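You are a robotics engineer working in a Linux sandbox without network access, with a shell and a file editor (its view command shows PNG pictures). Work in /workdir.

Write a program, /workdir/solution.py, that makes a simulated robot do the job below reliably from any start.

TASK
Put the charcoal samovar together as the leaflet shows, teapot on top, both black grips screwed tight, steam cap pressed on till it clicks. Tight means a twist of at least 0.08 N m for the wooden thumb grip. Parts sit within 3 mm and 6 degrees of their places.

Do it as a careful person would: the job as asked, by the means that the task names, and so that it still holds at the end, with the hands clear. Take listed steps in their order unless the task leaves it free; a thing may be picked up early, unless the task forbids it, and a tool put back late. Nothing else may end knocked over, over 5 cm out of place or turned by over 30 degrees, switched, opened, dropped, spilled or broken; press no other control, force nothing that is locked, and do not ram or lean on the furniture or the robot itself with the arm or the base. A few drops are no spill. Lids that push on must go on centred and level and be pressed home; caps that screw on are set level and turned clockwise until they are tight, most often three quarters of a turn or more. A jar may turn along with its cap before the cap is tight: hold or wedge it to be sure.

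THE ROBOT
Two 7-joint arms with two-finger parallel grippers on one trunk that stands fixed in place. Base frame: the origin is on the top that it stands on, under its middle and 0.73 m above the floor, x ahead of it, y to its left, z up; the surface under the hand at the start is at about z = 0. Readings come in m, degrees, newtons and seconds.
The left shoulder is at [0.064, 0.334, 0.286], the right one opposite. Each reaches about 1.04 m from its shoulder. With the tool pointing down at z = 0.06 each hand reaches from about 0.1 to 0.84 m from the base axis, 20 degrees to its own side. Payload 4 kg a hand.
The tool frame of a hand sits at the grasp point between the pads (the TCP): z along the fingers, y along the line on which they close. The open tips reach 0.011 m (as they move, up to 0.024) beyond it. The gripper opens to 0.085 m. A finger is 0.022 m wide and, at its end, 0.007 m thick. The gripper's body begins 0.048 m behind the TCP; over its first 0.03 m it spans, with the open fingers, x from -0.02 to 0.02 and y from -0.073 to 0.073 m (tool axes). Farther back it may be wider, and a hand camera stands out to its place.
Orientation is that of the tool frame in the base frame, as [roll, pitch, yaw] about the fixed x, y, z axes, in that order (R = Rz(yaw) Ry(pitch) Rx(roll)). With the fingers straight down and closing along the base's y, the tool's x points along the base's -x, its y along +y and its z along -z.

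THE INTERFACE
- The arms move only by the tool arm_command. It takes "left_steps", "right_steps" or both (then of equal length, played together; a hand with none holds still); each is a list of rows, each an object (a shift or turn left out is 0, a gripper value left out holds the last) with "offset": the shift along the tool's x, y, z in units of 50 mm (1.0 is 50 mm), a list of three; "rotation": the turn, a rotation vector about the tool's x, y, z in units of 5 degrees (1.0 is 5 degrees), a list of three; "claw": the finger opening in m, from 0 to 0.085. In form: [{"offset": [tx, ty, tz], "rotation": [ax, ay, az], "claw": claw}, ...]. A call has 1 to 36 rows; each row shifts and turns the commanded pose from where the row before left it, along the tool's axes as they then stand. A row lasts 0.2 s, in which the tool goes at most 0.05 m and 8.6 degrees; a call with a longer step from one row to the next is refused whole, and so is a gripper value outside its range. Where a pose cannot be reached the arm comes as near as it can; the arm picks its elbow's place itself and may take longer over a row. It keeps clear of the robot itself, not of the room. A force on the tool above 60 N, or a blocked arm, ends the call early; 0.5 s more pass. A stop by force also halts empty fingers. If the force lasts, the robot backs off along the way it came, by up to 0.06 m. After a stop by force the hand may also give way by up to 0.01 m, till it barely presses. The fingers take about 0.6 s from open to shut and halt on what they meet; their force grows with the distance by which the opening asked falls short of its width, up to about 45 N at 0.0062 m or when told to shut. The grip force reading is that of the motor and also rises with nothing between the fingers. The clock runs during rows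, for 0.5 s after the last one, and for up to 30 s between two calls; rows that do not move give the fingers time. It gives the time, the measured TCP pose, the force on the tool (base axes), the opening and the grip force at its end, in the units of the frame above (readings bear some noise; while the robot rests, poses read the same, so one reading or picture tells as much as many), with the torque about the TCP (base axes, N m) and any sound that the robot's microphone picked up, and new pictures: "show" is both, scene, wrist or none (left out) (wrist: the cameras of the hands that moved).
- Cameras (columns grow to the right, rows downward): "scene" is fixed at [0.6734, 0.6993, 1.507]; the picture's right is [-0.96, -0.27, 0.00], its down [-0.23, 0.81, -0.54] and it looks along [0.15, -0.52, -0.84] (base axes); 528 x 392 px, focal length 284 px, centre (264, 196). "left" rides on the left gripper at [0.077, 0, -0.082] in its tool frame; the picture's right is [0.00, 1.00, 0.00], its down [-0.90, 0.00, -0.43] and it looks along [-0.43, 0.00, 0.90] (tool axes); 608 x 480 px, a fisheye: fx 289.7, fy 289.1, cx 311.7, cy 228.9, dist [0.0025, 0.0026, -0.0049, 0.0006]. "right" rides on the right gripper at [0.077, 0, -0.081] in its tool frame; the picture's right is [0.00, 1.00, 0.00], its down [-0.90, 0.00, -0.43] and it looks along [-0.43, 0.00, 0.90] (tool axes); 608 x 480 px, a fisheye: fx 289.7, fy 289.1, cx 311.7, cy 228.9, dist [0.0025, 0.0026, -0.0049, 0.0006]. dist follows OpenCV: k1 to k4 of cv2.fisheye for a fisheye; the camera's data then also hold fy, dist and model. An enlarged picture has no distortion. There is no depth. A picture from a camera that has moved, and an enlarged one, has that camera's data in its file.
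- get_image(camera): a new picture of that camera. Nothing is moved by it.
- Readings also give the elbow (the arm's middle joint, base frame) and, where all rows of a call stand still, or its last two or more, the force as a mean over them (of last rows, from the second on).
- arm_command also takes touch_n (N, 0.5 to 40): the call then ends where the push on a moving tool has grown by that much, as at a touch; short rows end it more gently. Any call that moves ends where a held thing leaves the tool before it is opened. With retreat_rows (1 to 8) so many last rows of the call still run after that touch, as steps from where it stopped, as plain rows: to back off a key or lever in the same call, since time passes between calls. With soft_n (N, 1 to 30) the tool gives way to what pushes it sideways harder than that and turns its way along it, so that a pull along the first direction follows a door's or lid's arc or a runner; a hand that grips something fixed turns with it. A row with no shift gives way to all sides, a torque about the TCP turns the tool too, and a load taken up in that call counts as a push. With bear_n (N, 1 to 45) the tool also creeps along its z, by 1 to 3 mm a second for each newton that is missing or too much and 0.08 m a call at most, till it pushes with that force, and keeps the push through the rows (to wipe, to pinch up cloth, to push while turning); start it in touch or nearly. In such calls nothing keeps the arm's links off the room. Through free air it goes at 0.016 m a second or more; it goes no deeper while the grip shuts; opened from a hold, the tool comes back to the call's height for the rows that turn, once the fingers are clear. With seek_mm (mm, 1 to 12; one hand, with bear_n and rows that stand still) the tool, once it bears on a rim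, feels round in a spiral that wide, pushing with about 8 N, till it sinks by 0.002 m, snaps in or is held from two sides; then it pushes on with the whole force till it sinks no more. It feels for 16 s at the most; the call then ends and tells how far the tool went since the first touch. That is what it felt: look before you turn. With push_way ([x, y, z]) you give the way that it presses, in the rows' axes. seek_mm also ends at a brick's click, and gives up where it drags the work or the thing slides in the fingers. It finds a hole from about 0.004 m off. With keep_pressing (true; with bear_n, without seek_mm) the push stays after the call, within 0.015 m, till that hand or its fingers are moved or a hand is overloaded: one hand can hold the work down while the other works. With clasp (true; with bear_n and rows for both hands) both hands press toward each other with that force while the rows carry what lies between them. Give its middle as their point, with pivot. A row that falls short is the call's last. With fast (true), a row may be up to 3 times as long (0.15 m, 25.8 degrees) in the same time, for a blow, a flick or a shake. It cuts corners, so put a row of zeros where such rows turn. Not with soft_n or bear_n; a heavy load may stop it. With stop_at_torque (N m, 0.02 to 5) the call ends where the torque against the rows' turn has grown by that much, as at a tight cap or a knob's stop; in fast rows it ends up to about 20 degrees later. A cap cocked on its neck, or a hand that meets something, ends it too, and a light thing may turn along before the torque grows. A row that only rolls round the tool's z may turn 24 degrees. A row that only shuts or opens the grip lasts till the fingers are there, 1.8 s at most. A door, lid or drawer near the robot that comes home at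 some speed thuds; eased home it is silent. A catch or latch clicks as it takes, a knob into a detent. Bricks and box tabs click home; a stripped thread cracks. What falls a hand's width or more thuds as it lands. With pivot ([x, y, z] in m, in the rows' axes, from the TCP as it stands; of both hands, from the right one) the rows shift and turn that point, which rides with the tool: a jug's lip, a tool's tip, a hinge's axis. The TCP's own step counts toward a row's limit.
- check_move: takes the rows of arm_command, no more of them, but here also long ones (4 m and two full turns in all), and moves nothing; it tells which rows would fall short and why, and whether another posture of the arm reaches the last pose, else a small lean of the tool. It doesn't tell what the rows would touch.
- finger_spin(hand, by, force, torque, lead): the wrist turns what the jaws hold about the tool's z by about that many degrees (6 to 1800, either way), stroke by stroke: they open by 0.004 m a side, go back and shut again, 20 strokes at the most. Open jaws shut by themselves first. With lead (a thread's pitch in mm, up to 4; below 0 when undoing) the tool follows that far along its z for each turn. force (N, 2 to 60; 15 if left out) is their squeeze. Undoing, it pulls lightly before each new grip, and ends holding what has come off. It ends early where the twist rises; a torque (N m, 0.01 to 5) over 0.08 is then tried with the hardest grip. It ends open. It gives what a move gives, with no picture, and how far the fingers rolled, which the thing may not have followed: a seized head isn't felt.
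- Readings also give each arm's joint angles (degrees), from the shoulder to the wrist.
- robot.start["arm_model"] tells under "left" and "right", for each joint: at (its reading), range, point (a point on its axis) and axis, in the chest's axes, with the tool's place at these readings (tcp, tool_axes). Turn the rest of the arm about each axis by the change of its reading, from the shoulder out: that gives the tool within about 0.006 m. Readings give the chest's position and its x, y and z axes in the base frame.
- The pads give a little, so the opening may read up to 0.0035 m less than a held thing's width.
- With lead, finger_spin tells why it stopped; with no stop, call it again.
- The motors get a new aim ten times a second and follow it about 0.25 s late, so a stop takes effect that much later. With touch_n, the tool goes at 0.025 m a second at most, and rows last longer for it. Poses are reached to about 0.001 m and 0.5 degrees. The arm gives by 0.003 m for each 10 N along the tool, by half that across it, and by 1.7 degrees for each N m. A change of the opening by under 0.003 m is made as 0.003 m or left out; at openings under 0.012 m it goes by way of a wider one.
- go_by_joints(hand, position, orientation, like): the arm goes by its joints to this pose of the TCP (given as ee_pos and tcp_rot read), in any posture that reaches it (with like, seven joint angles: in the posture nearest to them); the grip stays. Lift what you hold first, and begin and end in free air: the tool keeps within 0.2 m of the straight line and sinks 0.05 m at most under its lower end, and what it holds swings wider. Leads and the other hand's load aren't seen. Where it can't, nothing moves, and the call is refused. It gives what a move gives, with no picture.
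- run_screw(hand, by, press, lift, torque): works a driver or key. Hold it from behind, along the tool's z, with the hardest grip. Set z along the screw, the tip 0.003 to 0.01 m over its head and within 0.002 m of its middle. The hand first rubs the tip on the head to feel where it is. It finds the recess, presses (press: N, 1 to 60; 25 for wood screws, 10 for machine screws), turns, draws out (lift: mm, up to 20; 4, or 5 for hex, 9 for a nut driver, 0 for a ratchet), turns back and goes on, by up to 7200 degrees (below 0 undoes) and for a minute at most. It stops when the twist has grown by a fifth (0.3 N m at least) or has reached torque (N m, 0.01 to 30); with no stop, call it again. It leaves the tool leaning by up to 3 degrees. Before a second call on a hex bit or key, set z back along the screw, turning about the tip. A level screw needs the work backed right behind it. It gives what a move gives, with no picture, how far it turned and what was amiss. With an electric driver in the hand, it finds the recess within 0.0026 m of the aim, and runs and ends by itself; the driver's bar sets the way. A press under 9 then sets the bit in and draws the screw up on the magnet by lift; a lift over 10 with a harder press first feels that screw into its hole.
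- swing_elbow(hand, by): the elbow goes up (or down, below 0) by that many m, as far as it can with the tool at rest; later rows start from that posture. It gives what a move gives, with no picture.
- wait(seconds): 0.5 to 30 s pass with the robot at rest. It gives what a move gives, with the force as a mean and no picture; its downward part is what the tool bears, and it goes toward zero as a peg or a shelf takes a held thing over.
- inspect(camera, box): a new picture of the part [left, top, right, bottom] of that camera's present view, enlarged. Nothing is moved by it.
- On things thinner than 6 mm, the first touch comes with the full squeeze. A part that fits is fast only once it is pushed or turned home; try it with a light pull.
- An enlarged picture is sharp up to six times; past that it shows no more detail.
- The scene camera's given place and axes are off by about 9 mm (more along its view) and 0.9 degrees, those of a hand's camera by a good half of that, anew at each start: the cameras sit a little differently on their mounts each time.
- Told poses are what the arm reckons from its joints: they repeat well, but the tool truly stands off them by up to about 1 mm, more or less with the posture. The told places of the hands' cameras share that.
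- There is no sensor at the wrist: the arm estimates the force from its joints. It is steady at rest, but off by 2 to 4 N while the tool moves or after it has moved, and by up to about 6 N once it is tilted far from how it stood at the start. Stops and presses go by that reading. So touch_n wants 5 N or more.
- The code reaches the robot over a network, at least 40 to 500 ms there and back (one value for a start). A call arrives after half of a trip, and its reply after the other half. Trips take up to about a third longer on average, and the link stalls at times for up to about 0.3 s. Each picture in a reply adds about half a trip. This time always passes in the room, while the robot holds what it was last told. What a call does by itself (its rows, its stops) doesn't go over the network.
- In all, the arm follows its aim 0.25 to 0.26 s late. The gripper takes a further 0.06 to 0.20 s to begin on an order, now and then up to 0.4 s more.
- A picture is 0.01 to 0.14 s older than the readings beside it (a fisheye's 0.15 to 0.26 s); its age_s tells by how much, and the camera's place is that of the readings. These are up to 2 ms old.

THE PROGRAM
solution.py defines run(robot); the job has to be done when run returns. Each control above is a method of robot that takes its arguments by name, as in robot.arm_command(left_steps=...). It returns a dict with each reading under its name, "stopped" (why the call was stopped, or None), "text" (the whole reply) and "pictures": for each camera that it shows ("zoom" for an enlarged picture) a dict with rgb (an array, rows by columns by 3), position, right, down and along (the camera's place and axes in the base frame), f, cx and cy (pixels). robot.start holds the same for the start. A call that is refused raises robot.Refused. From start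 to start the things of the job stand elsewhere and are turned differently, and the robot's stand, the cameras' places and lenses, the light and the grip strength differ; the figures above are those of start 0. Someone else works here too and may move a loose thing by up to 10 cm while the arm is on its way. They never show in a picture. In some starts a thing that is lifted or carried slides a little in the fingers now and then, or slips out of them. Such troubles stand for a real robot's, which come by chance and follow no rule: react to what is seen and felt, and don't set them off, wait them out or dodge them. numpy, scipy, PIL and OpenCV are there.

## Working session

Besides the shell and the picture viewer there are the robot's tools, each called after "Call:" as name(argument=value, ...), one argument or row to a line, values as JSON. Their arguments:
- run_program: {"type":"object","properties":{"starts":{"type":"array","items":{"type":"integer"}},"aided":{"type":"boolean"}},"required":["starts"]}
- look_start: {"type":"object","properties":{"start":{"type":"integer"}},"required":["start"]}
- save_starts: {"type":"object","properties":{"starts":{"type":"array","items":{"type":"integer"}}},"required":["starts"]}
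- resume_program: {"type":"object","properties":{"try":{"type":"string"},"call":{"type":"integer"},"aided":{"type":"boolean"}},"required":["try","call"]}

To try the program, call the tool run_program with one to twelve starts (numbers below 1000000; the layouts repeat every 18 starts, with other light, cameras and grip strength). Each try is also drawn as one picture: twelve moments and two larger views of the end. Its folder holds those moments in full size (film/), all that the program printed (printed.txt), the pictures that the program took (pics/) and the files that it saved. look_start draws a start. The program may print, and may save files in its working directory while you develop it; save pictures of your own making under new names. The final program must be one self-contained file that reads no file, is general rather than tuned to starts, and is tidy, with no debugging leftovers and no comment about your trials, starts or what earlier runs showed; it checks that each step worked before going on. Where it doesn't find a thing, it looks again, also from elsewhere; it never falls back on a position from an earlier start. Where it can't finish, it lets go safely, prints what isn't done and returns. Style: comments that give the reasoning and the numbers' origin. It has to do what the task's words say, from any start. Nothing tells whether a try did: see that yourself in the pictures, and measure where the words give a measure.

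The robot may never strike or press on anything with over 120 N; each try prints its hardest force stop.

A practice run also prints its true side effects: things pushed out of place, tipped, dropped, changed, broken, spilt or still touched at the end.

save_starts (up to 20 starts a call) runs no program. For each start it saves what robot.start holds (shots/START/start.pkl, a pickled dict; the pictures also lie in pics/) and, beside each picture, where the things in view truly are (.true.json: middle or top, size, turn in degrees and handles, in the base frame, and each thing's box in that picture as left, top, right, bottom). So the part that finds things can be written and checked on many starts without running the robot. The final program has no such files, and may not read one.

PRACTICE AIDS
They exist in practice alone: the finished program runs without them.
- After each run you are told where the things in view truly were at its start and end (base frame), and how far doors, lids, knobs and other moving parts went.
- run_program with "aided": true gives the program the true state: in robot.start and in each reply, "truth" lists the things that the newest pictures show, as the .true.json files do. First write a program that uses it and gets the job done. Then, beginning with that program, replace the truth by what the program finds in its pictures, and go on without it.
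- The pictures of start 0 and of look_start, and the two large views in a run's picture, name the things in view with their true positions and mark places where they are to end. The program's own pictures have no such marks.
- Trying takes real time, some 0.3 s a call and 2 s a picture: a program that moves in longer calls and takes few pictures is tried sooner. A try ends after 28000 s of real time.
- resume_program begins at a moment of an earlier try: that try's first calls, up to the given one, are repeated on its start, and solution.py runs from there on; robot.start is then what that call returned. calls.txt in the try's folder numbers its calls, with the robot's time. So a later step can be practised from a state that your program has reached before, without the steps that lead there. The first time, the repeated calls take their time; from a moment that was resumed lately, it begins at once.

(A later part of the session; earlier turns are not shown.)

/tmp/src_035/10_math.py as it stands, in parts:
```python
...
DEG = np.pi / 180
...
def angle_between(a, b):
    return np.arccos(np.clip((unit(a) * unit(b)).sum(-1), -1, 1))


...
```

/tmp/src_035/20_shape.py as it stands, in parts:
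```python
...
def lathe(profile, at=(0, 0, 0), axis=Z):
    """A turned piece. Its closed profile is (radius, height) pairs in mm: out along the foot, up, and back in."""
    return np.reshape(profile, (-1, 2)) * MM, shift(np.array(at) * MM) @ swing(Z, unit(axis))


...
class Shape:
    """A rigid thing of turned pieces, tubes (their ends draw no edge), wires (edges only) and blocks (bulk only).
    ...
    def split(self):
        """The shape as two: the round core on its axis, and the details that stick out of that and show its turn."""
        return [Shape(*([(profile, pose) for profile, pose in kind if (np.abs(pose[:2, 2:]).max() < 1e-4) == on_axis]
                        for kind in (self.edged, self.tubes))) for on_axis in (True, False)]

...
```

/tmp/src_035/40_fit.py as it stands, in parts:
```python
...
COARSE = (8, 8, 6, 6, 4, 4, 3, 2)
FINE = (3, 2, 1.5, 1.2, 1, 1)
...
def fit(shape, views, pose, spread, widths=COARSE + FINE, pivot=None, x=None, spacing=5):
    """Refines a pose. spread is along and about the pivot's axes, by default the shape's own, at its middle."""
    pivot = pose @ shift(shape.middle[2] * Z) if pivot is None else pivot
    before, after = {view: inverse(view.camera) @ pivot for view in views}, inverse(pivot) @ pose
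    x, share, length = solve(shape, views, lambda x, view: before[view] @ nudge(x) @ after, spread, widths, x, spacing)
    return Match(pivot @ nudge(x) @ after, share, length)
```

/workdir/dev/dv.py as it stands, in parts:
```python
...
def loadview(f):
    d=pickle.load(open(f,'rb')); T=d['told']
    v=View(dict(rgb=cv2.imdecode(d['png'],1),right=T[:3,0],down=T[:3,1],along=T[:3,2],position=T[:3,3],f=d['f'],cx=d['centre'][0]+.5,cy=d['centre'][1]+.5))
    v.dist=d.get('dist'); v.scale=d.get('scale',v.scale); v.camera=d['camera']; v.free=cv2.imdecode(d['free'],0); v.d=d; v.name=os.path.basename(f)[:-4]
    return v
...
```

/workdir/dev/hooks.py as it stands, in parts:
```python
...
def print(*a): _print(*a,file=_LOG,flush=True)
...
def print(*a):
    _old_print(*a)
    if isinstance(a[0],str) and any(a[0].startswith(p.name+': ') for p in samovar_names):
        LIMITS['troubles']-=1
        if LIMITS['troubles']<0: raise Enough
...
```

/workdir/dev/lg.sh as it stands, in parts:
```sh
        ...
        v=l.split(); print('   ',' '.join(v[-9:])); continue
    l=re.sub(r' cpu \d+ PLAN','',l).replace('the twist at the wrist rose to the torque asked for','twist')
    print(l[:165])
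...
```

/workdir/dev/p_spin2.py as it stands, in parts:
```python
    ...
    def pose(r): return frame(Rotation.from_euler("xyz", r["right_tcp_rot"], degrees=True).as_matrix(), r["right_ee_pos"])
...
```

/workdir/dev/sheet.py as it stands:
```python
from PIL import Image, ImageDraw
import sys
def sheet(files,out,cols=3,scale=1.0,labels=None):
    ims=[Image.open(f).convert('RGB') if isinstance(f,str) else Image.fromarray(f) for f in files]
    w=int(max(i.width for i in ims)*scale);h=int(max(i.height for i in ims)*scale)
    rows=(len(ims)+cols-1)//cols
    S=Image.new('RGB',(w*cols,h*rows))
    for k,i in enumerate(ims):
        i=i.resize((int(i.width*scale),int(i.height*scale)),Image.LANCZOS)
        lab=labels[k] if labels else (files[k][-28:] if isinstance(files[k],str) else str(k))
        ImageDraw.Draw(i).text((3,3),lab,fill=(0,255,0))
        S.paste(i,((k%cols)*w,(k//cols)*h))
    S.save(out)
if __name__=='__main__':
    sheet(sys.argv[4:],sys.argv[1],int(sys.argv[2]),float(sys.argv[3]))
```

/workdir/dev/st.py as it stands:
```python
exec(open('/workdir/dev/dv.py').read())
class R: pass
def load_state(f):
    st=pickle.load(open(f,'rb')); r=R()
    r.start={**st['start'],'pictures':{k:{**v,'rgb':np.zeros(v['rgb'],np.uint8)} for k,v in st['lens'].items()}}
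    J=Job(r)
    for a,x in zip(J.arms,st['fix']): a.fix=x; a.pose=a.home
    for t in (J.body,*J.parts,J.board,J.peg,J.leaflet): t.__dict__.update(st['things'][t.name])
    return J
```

View /tmp/s.png

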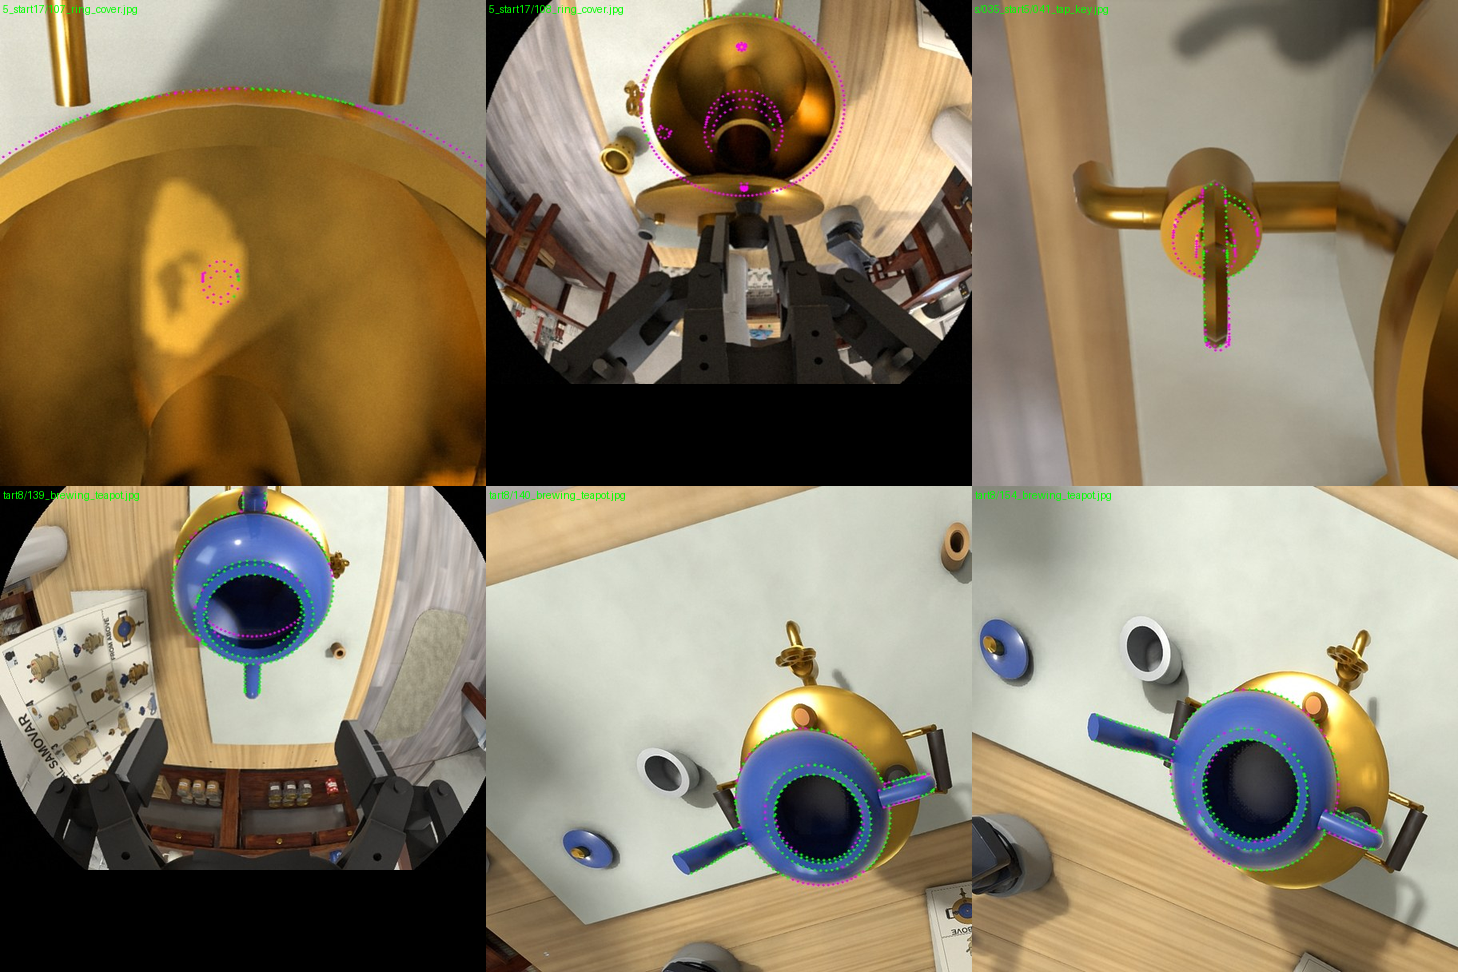

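```bash
cd /workdir && grep -h "rolled" runs/040_*/log.txt | cut -c1-200 | sed 's/the twist at the wrist rose to the torque asked for/twist/' ; sed -n 150,185p runs/034_start8/log.txt | cut -c1-170
```

```text
    t 393.0 right STOP twist ['fingers rolled: 32.0'] F [0.1, 0.1, 0.6] op 0.0344
    t 522.9 right STOP  ['fingers rolled: 90.0'] F [-2.1, 0.2, 1.1] op 0.0344
    t 538.1 right STOP twist ['fingers rolled: 2.0'] F [1.2, -0.1, 0.8] op 0.0344
    t 350.8 right STOP twist ['fingers rolled: 63.0'] F [1.1, 0.0, -0.4] op 0.0343
    t 488.0 right STOP twist ['fingers rolled: 42.0'] F [-0.1, -0.4, -1.5] op 0.0343
    t 444.6 right STOP twist ['fingers rolled: 63.0'] F [1.8, 0.8, 1.0] op 0.0345
    t 488.2 right STOP twist ['fingers rolled: 2.0'] F [1.3, -0.1, -0.3] op 0.0345
    t 772.8 right STOP twist ['fingers rolled: 41.0'] F [1.6, 2.0, 2.7] op 0.0345
    t 569.1 right STOP twist ['fingers rolled: 42.0'] F [0.1, 2.9, 0.4] op 0.0348
    t 723.5 right STOP  ['fingers rolled: 90.0'] F [0.4, -0.4, 0.1] op 0.0348
    t 739.4 right STOP twist ['fingers rolled: 2.0'] F [1.5, 0.7, 1.0] op 0.0348
  sink False [ 1.  -0.4 -0.2] F [0.7, 0.4, 1.5] op 58.1
  126_teapot_crown sh 0.69 len 5240 d [-0.8 -0.   0.4] [0.1 0.4 0. ] TRUE [-1. -0.  0.] tilt 0/0
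  MISFIT teapot crown aside 0.5 up 0.2 ang 0.3 due 0.5
t854 call 454 ADVANCE teapot crown
t854 call 454 ADVANCE brewing teapot
t854 cpu 115 PLAN brewing teapot right cost 1.93 w 10 lean 10 tip [-61.   0.  19.] seat
  129_examine_brewing_teapot anew 0.74 1149 d [ 0.1 -0.5  0. ] [0.  0.  0.2] TRUE [-1.  1. -0.] tilt 0/0 dyaw -0
  sink False [ 0.  -0.4  0.2] F [0.3, -0.7, -0.9] op 23.5
  131_held_brewing_teapot sh 0.43 len 1033 d [-2.5  0.1 -2.6] [ 0.  -2.8  0.1] TRUE [ 0. -1. -1.] tilt 3/0 dyaw 1
  LOAD MOVED [-3.3 -0.2  0. ] [ 0.   2.8 -0.1]  TRUE [ 0. -1. -1.] tilt 3/0 dyaw 1
  133_samovar_body sh 0.60 len 653 d [-0.8  0.1  0. ] [0. 0. 0.] TRUE [-0.1 -1.6] 1
  134_teapot_crown sh 0.70 len 1845 d [-0.2 -0.1  0. ] [ 0.  0. -0.] TRUE [-0. -1.  0.] tilt 0/0
  137_held_brewing_teapot sh 0.49 len 1170 d [-0.2 -0.  -0.2] [-0.2 -0.3  0. ] TRUE [ 1. -1. -1.] tilt 0/3 dyaw 0
  sink False [1.2 0.5 0.8] F [1.3, 0.2, 2.7] op 9.9
  139_brewing_teapot sh 0.73 len 2571 d [-1.7  1.1  0.9] [  1.  -12.   -1.2] TRUE [-1.  0.  0.] tilt 13/12 dyaw 0
  MISFIT brewing teapot aside 5.2 up 3.0 ang 12.6 due 4.8
brewing teapot: it sits 5.2 mm aside, 3.0 mm high and 13 degrees askew
  141_samovar_body sh 0.69 len 393 d [ 0.4 -0.1  0. ] [ 0.   0.  -0.1] TRUE [-0.3 -1.3] 1
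t906 call 486 ADVANCE brewing teapot
t906 cpu 127 PLAN brewing teapot right cost 1.19 w 10 lean 3 tip [-61.   0.  19.] seat
  143_examine_brewing_teapot anew 0.00 -0 d [-0.2  0.  -0.3] [ 0.3  0.1 -0.4] TRUE [-1.  0. -0.] tilt 13/12 dyaw -0
  sink False [-0.1  0.   0.1] F [1.0, 0.9, -0.6] op 23.5
  145_held_brewing_teapot sh 0.46 len 1123 d [-2.2  0.1 -2.1] [-0.3 -2.5  0.3] TRUE [-0. -1. -0.] tilt 10/12 dyaw -0
  LOAD MOVED [-2.9 -0.5 -0.1] [-0.3  2.5 -0.2]  TRUE [-0. -1. -0.] tilt 10/12 dyaw -0
  147_samovar_body sh 0.59 len 612 d [-0.3 -0.1  0. ] [0. 0. 0.] TRUE [-0.1 -1.5] 1
  148_teapot_crown sh 0.70 len 1821 d [-0.1 -0.1  0. ] [ 0.  0. -0.] TRUE [-0. -1.  0.] tilt 0/0
  151_held_brewing_teapot sh 0.48 len 1163 d [-0.6  0.  -0.7] [-0.2 -0.8  0.1] TRUE [ 1. -1. -0.] tilt 1/2 dyaw -0
  sink False [0.7 0.9 0.9] F [0.8, 0.4, 2.9] op 9.9
  153_brewing_teapot sh 0.70 len 2772 d [-0.4  1.1  0.8] [ -0.8 -10.3  -0.8] TRUE [-1.  1.  0.] tilt 11/11 dyaw -0
  MISFIT brewing teapot aside 6.5 up 3.3 ang 11.3 due 6.1
brewing teapot: it sits 6.5 mm aside, 3.3 mm high and 11 degrees askew
  155_samovar_body sh 0.83 len 703 d [0.5 0.3 0. ] [ 0.   0.  -0.1] TRUE [-0.6 -1.3] 0
t947 call 517 ADVANCE brewing teapot
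t947 cpu 133 PLAN brewing teapot right cost 1.20 w 10 lean 2 tip [-61.   0.  19.] seat
  157_examine_brewing_teapot anew 0.00 -0 d [-0.6  0.3 -0.5] [ 0.5  0.3 -0.3] TRUE [-0.  0. -0.] tilt 11/11 dyaw -0
  sink False [0.3 0.4 0.1] F [0.7, 0.9, -0.7] op 23.1
```

```bash
cd /workdir && grep -H "held_brewing\|PLAN brewing\|MISFIT brew" runs/0[234]*/log.txt | sed 's/runs.//; s/.log.txt//; s/held_brewing_teapot/held/; s/cpu [0-9]* PLAN brewing teapot//' | cut -c1-150; python dev/sheet.py /tmp/s.png 3 0.9 runs/034_start8/131_held*.jpg runs/034_start8/137_held*.jpg runs/040_start12/*held_brewing*.jpg  runs/040_start17/*held_brewing*.jpg
```

```text
022_start7:t740  right cost 2.05 w 10 lean 0 tip [-60.   0.  19.] seat
022_start7:  027_held sh 0.76 len 1865 d [-0.4  0.1 -0.7] [-0.1 -1.1  0.2] TRUE [-0. -0. -0.] tilt 1/0 dyaw -0
022_start7:  033_held sh 0.70 len 1725 d [0.4 0.1 0.7] [-0.1  0.6 -0.2] TRUE [-1. -0.  0.] tilt 0/1 dyaw -0
022_start7:  MISFIT brewing teapot aside 1.0 up 0.4 ang 0.8
023_start4:t780  left cost 1.60 w 10 lean 0 tip [-60.   0.  19.] seat
023_start4:  115_held sh 0.52 len 1292 d [-2.6 -0.5 -3.6] [ 0.4 -3.7  0.4] TRUE [-0. -0. -1.] tilt 4/0 dyaw 0
023_start4:  121_held sh 0.53 len 1309 d [1.  0.7 1.5] [-0.8  1.6 -0.3] TRUE [-1.  1. -0.] tilt 2/4 dyaw -1
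023_start4:  MISFIT brewing teapot aside 1.9 up 0.1 ang 0.2 due 2.0
031_start3:t1040  right cost 1.63 w 10 lean 0 tip [-60.   0.  19.] seat
031_start3:  150_held sh 0.75 len 1780 d [ 0.1 -0.3  0.3] [ 0.2  0.3 -0.3] TRUE [-1.  0. -0.] tilt 0/0 dyaw -0
031_start3:  156_held sh 0.73 len 1763 d [-0.3  0.1 -0.6] [-0.1 -0.6  0.1] TRUE [-1.  0.  1.] tilt 1/0 dyaw -1
031_start3:  MISFIT brewing teapot aside 0.5 up 0.4 ang 0.6 due 0.1
034_start2:t839  left cost 1.11 w 10 lean 0 tip [-60.   0.  19.] seat
034_start2:  118_held sh 0.73 len 1764 d [-0.4 -0.  -0.3] [ 0.1  0.1 -0. ] TRUE [-1. -0. -0.] tilt 0/0 dyaw 1
034_start2:  124_held sh 0.71 len 1747 d [0.2 0.1 0.2] [-0.5 -3.9 -0.1] TRUE [-1. -1. -0.] tilt 4/4 dyaw 0
034_start2:  126_held sh 0.69 len 1722 d [-0.   0.1 -0. ] [-0.1 -0.1 -0. ] TRUE [-1. -1.  0.] tilt 0/1 dyaw 0
034_start2:  MISFIT brewing teapot aside 0.0 up 0.4 ang 0.5 due 0.6
034_start8:t854  right cost 1.93 w 10 lean 10 tip [-61.   0.  19.] seat
034_start8:  131_held sh 0.43 len 1033 d [-2.5  0.1 -2.6] [ 0.  -2.8  0.1] TRUE [ 0. -1. -1.] tilt 3/0 dyaw 1
034_start8:  137_held sh 0.49 len 1170 d [-0.2 -0.  -0.2] [-0.2 -0.3  0. ] TRUE [ 1. -1. -1.] tilt 0/3 dyaw 0
034_start8:  MISFIT brewing teapot aside 5.2 up 3.0 ang 12.6 due 4.8
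034_start8:t906  right cost 1.19 w 10 lean 3 tip [-61.   0.  19.] seat
034_start8:  145_held sh 0.46 len 1123 d [-2.2  0.1 -2.1] [-0.3 -2.5  0.3] TRUE [-0. -1. -0.] tilt 10/12 dyaw -0
034_start8:  151_held sh 0.48 len 1163 d [-0.6  0.  -0.7] [-0.2 -0.8  0.1] TRUE [ 1. -1. -0.] tilt 1/2 dyaw -0
034_start8:  MISFIT brewing teapot aside 6.5 up 3.3 ang 11.3 due 6.1
034_start8:t947  right cost 1.20 w 10 lean 2 tip [-61.   0.  19.] seat
034_start8:  159_held sh 0.47 len 1121 d [-2.5  0.3 -2.4] [-0.1 -2.6  0.4] TRUE [ 1. -0. -0.] tilt 8/11 dyaw 0
034_start8:  165_held sh 0.48 len 1163 d [-0.3 -0.  -0.4] [-0.1 -0.5  0. ] TRUE [ 0. -1. -0.] tilt 1/3 dyaw -0
034_start8:  167_held sh 0.48 len 1158 d [ 0. -0.  0.] [ 0.1 -0.  -0.1] TRUE [ 1. -1. -0.] tilt 0/3 dyaw -1
034_start8:  MISFIT brewing teapot aside 1.9 up -0.0 ang 0.9 due 2.0
035_start13:t811  right cost 1.10 w 10 lean 0 tip [-60.   0.  19.] seat
035_start13:  120_held sh 0.75 len 1732 d [-0.3  0.4 -0.2] [ 0.2 -0.1 -0.1] TRUE [-0.  0. -0.] tilt 0/0 dyaw -0
035_start13:  126_held sh 0.70 len 1628 d [0.  0.4 0. ] [-0.   0.1 -0.2] TRUE [-0. -0. -0.] tilt 0/0 dyaw 0
035_start13:  MISFIT brewing teapot aside 1.5 up -0.1 ang 0.5 due 1.0
035_start5:t720  right cost 1.07 w 10 lean 0 tip [-60.   0.  19.] seat
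035_start5:  109_held sh 0.74 len 1746 d [-0.  -0.2 -0.1] [ 0.3 -0.2 -0.2] TRUE [ 1.  0. -0.] tilt 0/0 dyaw -1
035_start5:  115_held sh 0.79 len 1869 d [-0.4 -0.1 -0.7] [ 0.7 -0.8 -0.1] TRUE [ 0.  0. -0.] tilt 1/0 dyaw -0
035_start5:  MISFIT brewing teapot aside 1.3 up 0.5 ang 0.9 due 1.4
035_start9:t779  right cost 1.37 w 10 lean 0 tip [-60.   0.  19.] seat
035_start9:  112_held sh 0.80 len 1839 d [ 0.8 -0.4  0.1] [0.2 0.2 0.4] TRUE [ 1. -1. -0.] tilt 1/0 dyaw 0
035_start9:  118_held sh 0.72 len 1655 d [-0.1  0.2 -0.1] [-0.2 -0.2 -0.1] TRUE [ 1. -2. -0.] tilt 0/0 dyaw 0
035_start9:  MISFIT brewing teapot aside 1.2 up 0.5 ang 0.5 due 0.4
040_start1:t737  left cost 1.22 w 10 lean 2 tip [-60.   0.  19.] seat
040_start1:t741  left cost 1.15 w 10 lean 10 tip [-61.   0.  19.] seat
040_start1:  126_held sh 0.78 len 1551 d [-0.8 -0.7 -0.5] [ 0.2 -0.8  0.5] TRUE [ 1.  1. -0.] tilt 0/0 dyaw 0
040_start1:  132_held sh 0.23 len 475 d [-1.9 -1.2  3.2] [ 0.7 -4.  -0.1] TRUE [2. 1. 2.] tilt 4/9 dyaw -1
040_start1:  134_held sh 0.72 len 1540 d [-0.2  0.  -0.3] [ 0.  -0.4 -0. ] TRUE [-0.  0.  0.] tilt 0/0 dyaw 0
040_start1:  MISFIT brewing teapot aside 1.1 up -0.2 ang 0.6 due 0.1
040_start10:t770  left cost 1.31 w 10 lean 0 tip [-60.   0.  19.] seat
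040_start10:  132_held sh 0.65 len 1507 d [-0.6 -0.5  0.3] [0.3 0.1 0.3] TRUE [ 0. -0. -1.] tilt 0/0 dyaw 0
040_start10:  138_held sh 0.71 len 1659 d [-0.1 -0.1 -0.2] [ 0.1 -0.2 -0. ] TRUE [0. 1. 0.] tilt 0/1 dyaw -0
040_start10:  MISFIT brewing teapot aside 0.9 up 0.5 ang 0.3 due 0.8
040_start12:t1111  right cost 2.17 w 10 lean 10 tip [-61.   0.  19.] seat
040_start12:  143_held sh 0.78 len 1605 d [0.7 0.  0.1] [0.1 0.4 0.2] TRUE [-1. -0.  0.] tilt 0/0 dyaw -1
040_start12:  149_held sh 0.77 len 1578 d [-0.5  0.1 -0.2] [-0.1 -4.3 -0.4] TRUE [ 0. -1. -0.] tilt 4/5 dyaw -0
040_start12:t1178  right cost 2.18 w 10 lean 10 tip [-61.   0.  19.] seat
040_start12:  154_held sh 0.72 len 1463 d [-0.3  0.   0.4] [-0.   0.3 -0.1] TRUE [ 0. -1. -1.] tilt 0/0 dyaw -0
040_start12:  160_held sh 0.75 len 1552 d [-0.3  0.  -0.3] [-0.1 -0.4  0.1] TRUE [-1. -0.  0.] tilt 0/0 dyaw 0
040_start12:  MISFIT brewing teapot aside 0.6 up 0.2 ang 0.4 due 0.2
040_start17:t1110  right cost 1.32 w 10 lean 10 tip [-61.   0.  19.] seat
040_start17:  197_held sh 0.77 len 1544 d [1.1 0.1 0.5] [0.2 0.5 0.4] TRUE [-1. -0. -0.] tilt 0/0 dyaw -0
040_start17:  203_held sh 0.77 len 1537 d [-0.3 -0.1 -0.2] [-0.  -0.3  0.1] TRUE [-0.  1. -1.] tilt 1/1 dyaw 0
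040_start17:  MISFIT brewing teapot aside 1.5 up -0.3 ang 0.5 due 1.6
```

View /tmp/s.png

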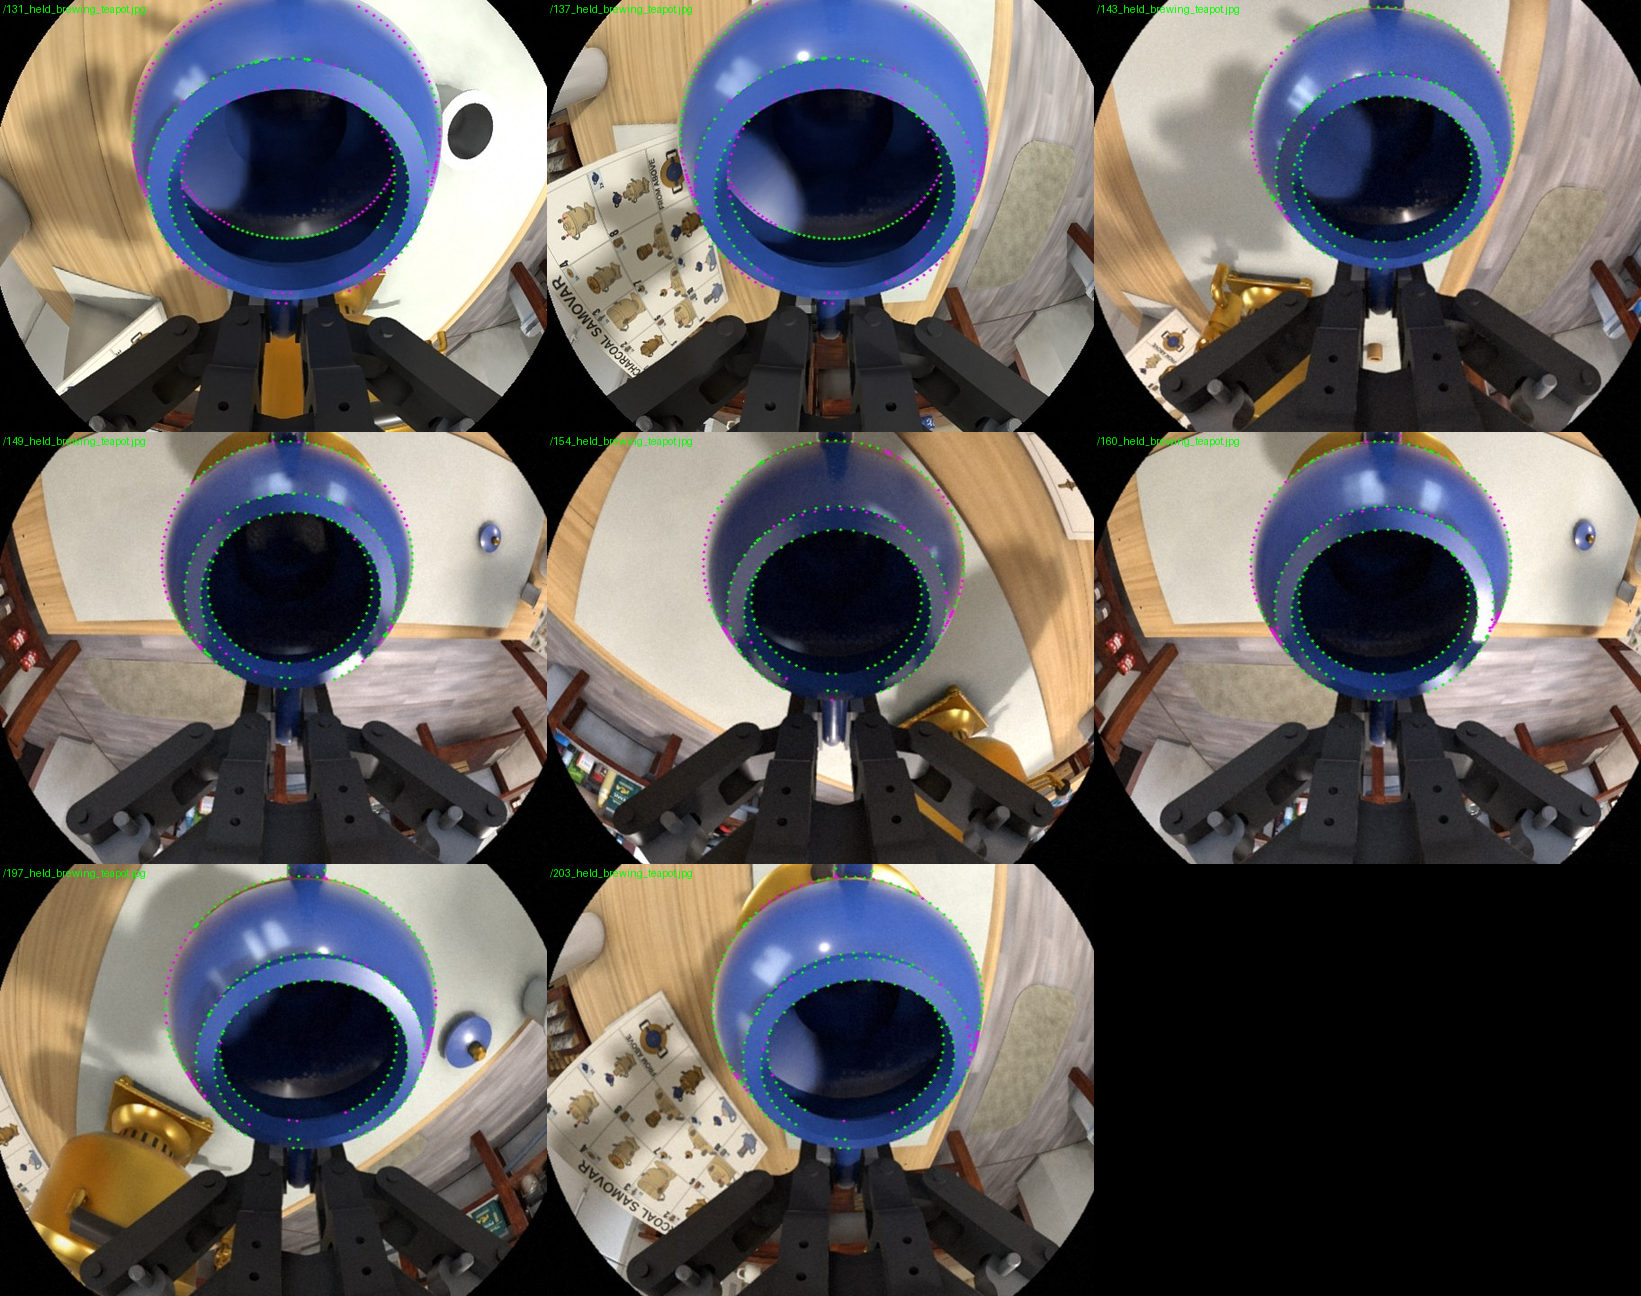

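```bash
cd /workdir && export OMP_NUM_THREADS=1 && cat > dev/t30.py <<'E'
src=open('/workdir/dev/t29.py').read().split("if __name__")[0]; exec(src)
J=load_state(glob.glob('/workdir/runs/040_start12/state_*bearings.pkl')[0])
prof=[0, 0, 24, 0, 24, 4, 30, 10, 39.3, 20, 42.7, 27, 43.4, 34, 42.2, 41,37.3, 48, 33.4, 53.5, 26, 59, 26, 64, 21.9, 64]
tubes=J.pot.shape.tubes
variants={'cur':J.pot.shape}
for z in (52,55,59): variants['z%d'%z]=Shape([lathe(prof+[21.9,z,34,45,38.5,33,35,21,24,9,0,5])],tubes)
variants['deep']=Shape([lathe(prof+[21.9,5,0,5])],tubes)
ims=[]
for f in sorted(glob.glob('/workdir/runs/0[234]*/*held_brewing_teapot.pkl')):
    v=loadview(f); d=v.d
    tt=[t for t in d.get('truth') or () if t['name']=='brewing teapot']
    if not tt or d.get('pivot') is None: continue
    out=[]
    for n,S in variants.items():
        m=max((fit(S,[v],d['prior'],d['allowed'],w,d['pivot']) for w in (FINE,COARSE+FINE)),key=lambda m:m.share)
        out.append('%s %.2f %4.1f'%(n,m.share,angle_between(m.pose[:3,2],Z)/DEG))
    print(f[14:29],v.name[:3],'f%.0f'%v.f,'true',tt[0]['tilt'],' | '.join(out))
E
python dev/t30.py
```

```text
022_start7/027_ 027 f290 true 0 cur 0.32  0.6 | z52 0.27  0.6 | z55 0.27  0.6 | z59 0.24  0.5 | deep 0.29  0.5
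022_start7/033_ 033 f290 true 1 cur 0.31  0.8 | z52 0.25  0.7 | z55 0.26  0.8 | z59 0.22  0.6 | deep 0.29  0.5
023_start4/115_ 115 f290 true 0 cur 0.75  0.3 | z52 0.60  0.3 | z55 0.63  0.4 | z59 0.63  0.4 | deep 0.64  0.1
023_start4/121_ 121 f290 true 4 cur 0.70  3.8 | z52 0.54  3.9 | z55 0.55  3.9 | z59 0.56  3.8 | deep 0.54  3.7
031_start3/150_ 150 f290 true 0 cur 0.75  0.2 | z52 0.57  0.2 | z55 0.58  0.2 | z59 0.57  0.3 | deep 0.61  0.1
031_start3/156_ 156 f290 true 0 cur 0.78  0.3 | z52 0.59  0.3 | z55 0.63  0.3 | z59 0.54  1.7 | deep 0.63  0.8
034_start2/118_ 118 f290 true 0 cur 0.76  0.2 | z52 0.55  0.2 | z55 0.58  0.2 | z59 0.57  0.2 | deep 0.62  0.4
034_start2/124_ 124 f290 true 4 cur 0.71  3.8 | z52 0.53  3.8 | z55 0.54  3.7 | z59 0.48  3.8 | deep 0.54  5.1
034_start2/126_ 126 f290 true 1 cur 0.70  0.4 | z52 0.54  0.4 | z55 0.55  0.4 | z59 0.48  0.4 | deep 0.61  0.7
034_start8/131_ 131 f290 true 0 cur 0.82  0.1 | z52 0.67  0.1 | z55 0.69  0.1 | z59 0.69  0.1 | deep 0.72  0.1
034_start8/137_ 137 f290 true 3 cur 0.75  3.1 | z52 0.61  3.0 | z55 0.60  3.0 | z59 0.58  2.9 | deep 0.55  2.6
034_start8/145_ 145 f290 true 12 cur 0.78 12.3 | z52 0.65 12.3 | z55 0.66 12.3 | z59 0.66 12.3 | deep 0.70 12.3
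034_start8/151_ 151 f290 true 2 cur 0.73  2.2 | z52 0.59  2.1 | z55 0.59  2.1 | z59 0.58  2.0 | deep 0.53  1.7
034_start8/159_ 159 f290 true 11 cur 0.77 10.9 | z52 0.65 10.9 | z55 0.66 10.9 | z59 0.65 10.9 | deep 0.69 10.9
034_start8/165_ 165 f290 true 3 cur 0.75  2.7 | z52 0.62  2.7 | z55 0.63  2.7 | z59 0.61  2.6 | deep 0.59  2.5
034_start8/167_ 167 f290 true 3 cur 0.74  3.1 | z52 0.62  3.0 | z55 0.62  3.0 | z59 0.61  2.9 | deep 0.58  2.7
035_start13/120 120 f290 true 0 cur 0.75  0.4 | z52 0.62  0.4 | z55 0.62  0.5 | z59 0.64  0.4 | deep 0.65  0.3
035_start13/126 126 f290 true 0 cur 0.70  0.2 | z52 0.56  0.2 | z55 0.56  0.2 | z59 0.59  0.2 | deep 0.60  0.2
035_start5/109_ 109 f290 true 0 cur 0.74  0.5 | z52 0.56  0.4 | z55 0.57  0.2 | z59 0.44  2.3 | deep 0.63  0.3
035_start5/115_ 115 f290 true 0 cur 0.79  1.0 | z52 0.60  1.1 | z55 0.60  1.0 | z59 0.60  1.1 | deep 0.68  1.2
035_start9/112_ 112 f290 true 0 cur 0.80  0.5 | z52 0.62  0.5 | z55 0.64  0.5 | z59 0.65  0.5 | deep 0.69  0.5
035_start9/118_ 118 f290 true 0 cur 0.72  0.3 | z52 0.53  0.2 | z55 0.56  0.3 | z59 0.53  2.7 | deep 0.57  2.5
040_start1/126_ 126 f290 true 0 cur 0.78  0.2 | z52 0.68  0.1 | z55 0.68  0.1 | z59 0.67  0.1 | deep 0.71  0.1
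040_start1/132_ 132 f290 true 9 cur 0.23  4.1 | z52 0.27  4.0 | z55 0.24  4.2 | z59 0.26  4.1 | deep 0.25  4.9
040_start1/134_ 134 f290 true 0 cur 0.72  0.2 | z52 0.57  0.3 | z55 0.58  0.2 | z59 0.59  0.2 | deep 0.60  0.3
040_start10/132 132 f290 true 0 cur 0.65  0.4 | z52 0.48  0.4 | z55 0.49  0.2 | z59 0.49  0.7 | deep 0.53  0.1
040_start10/138 138 f290 true 1 cur 0.71  0.3 | z52 0.55  0.3 | z55 0.57  0.3 | z59 0.57  0.3 | deep 0.63  0.1
040_start12/143 143 f290 true 0 cur 0.78  0.2 | z52 0.66  0.1 | z55 0.67  0.2 | z59 0.67  0.2 | deep 0.70  0.1
040_start12/149 149 f290 true 5 cur 0.58  4.4 | z52 0.30  2.6 | z55 0.27  2.2 | z59 0.32  2.7 | deep 0.51  6.5
040_start12/154 154 f290 true 0 cur 0.72  0.2 | z52 0.59  0.2 | z55 0.59  0.2 | z59 0.59  0.2 | deep 0.62  0.2
040_start12/160 160 f290 true 0 cur 0.75  0.2 | z52 0.62  0.2 | z55 0.63  0.2 | z59 0.63  0.2 | deep 0.66  0.2
040_start17/197 197 f290 true 0 cur 0.77  0.4 | z52 0.67  0.4 | z55 0.61  0.1 | z59 0.65  0.3 | deep 0.71  0.4
040_start17/203 203 f290 true 1 cur 0.77  0.7 | z52 0.67  0.7 | z55 0.67  0.7 | z59 0.68  0.8 | deep 0.71  0.7
```

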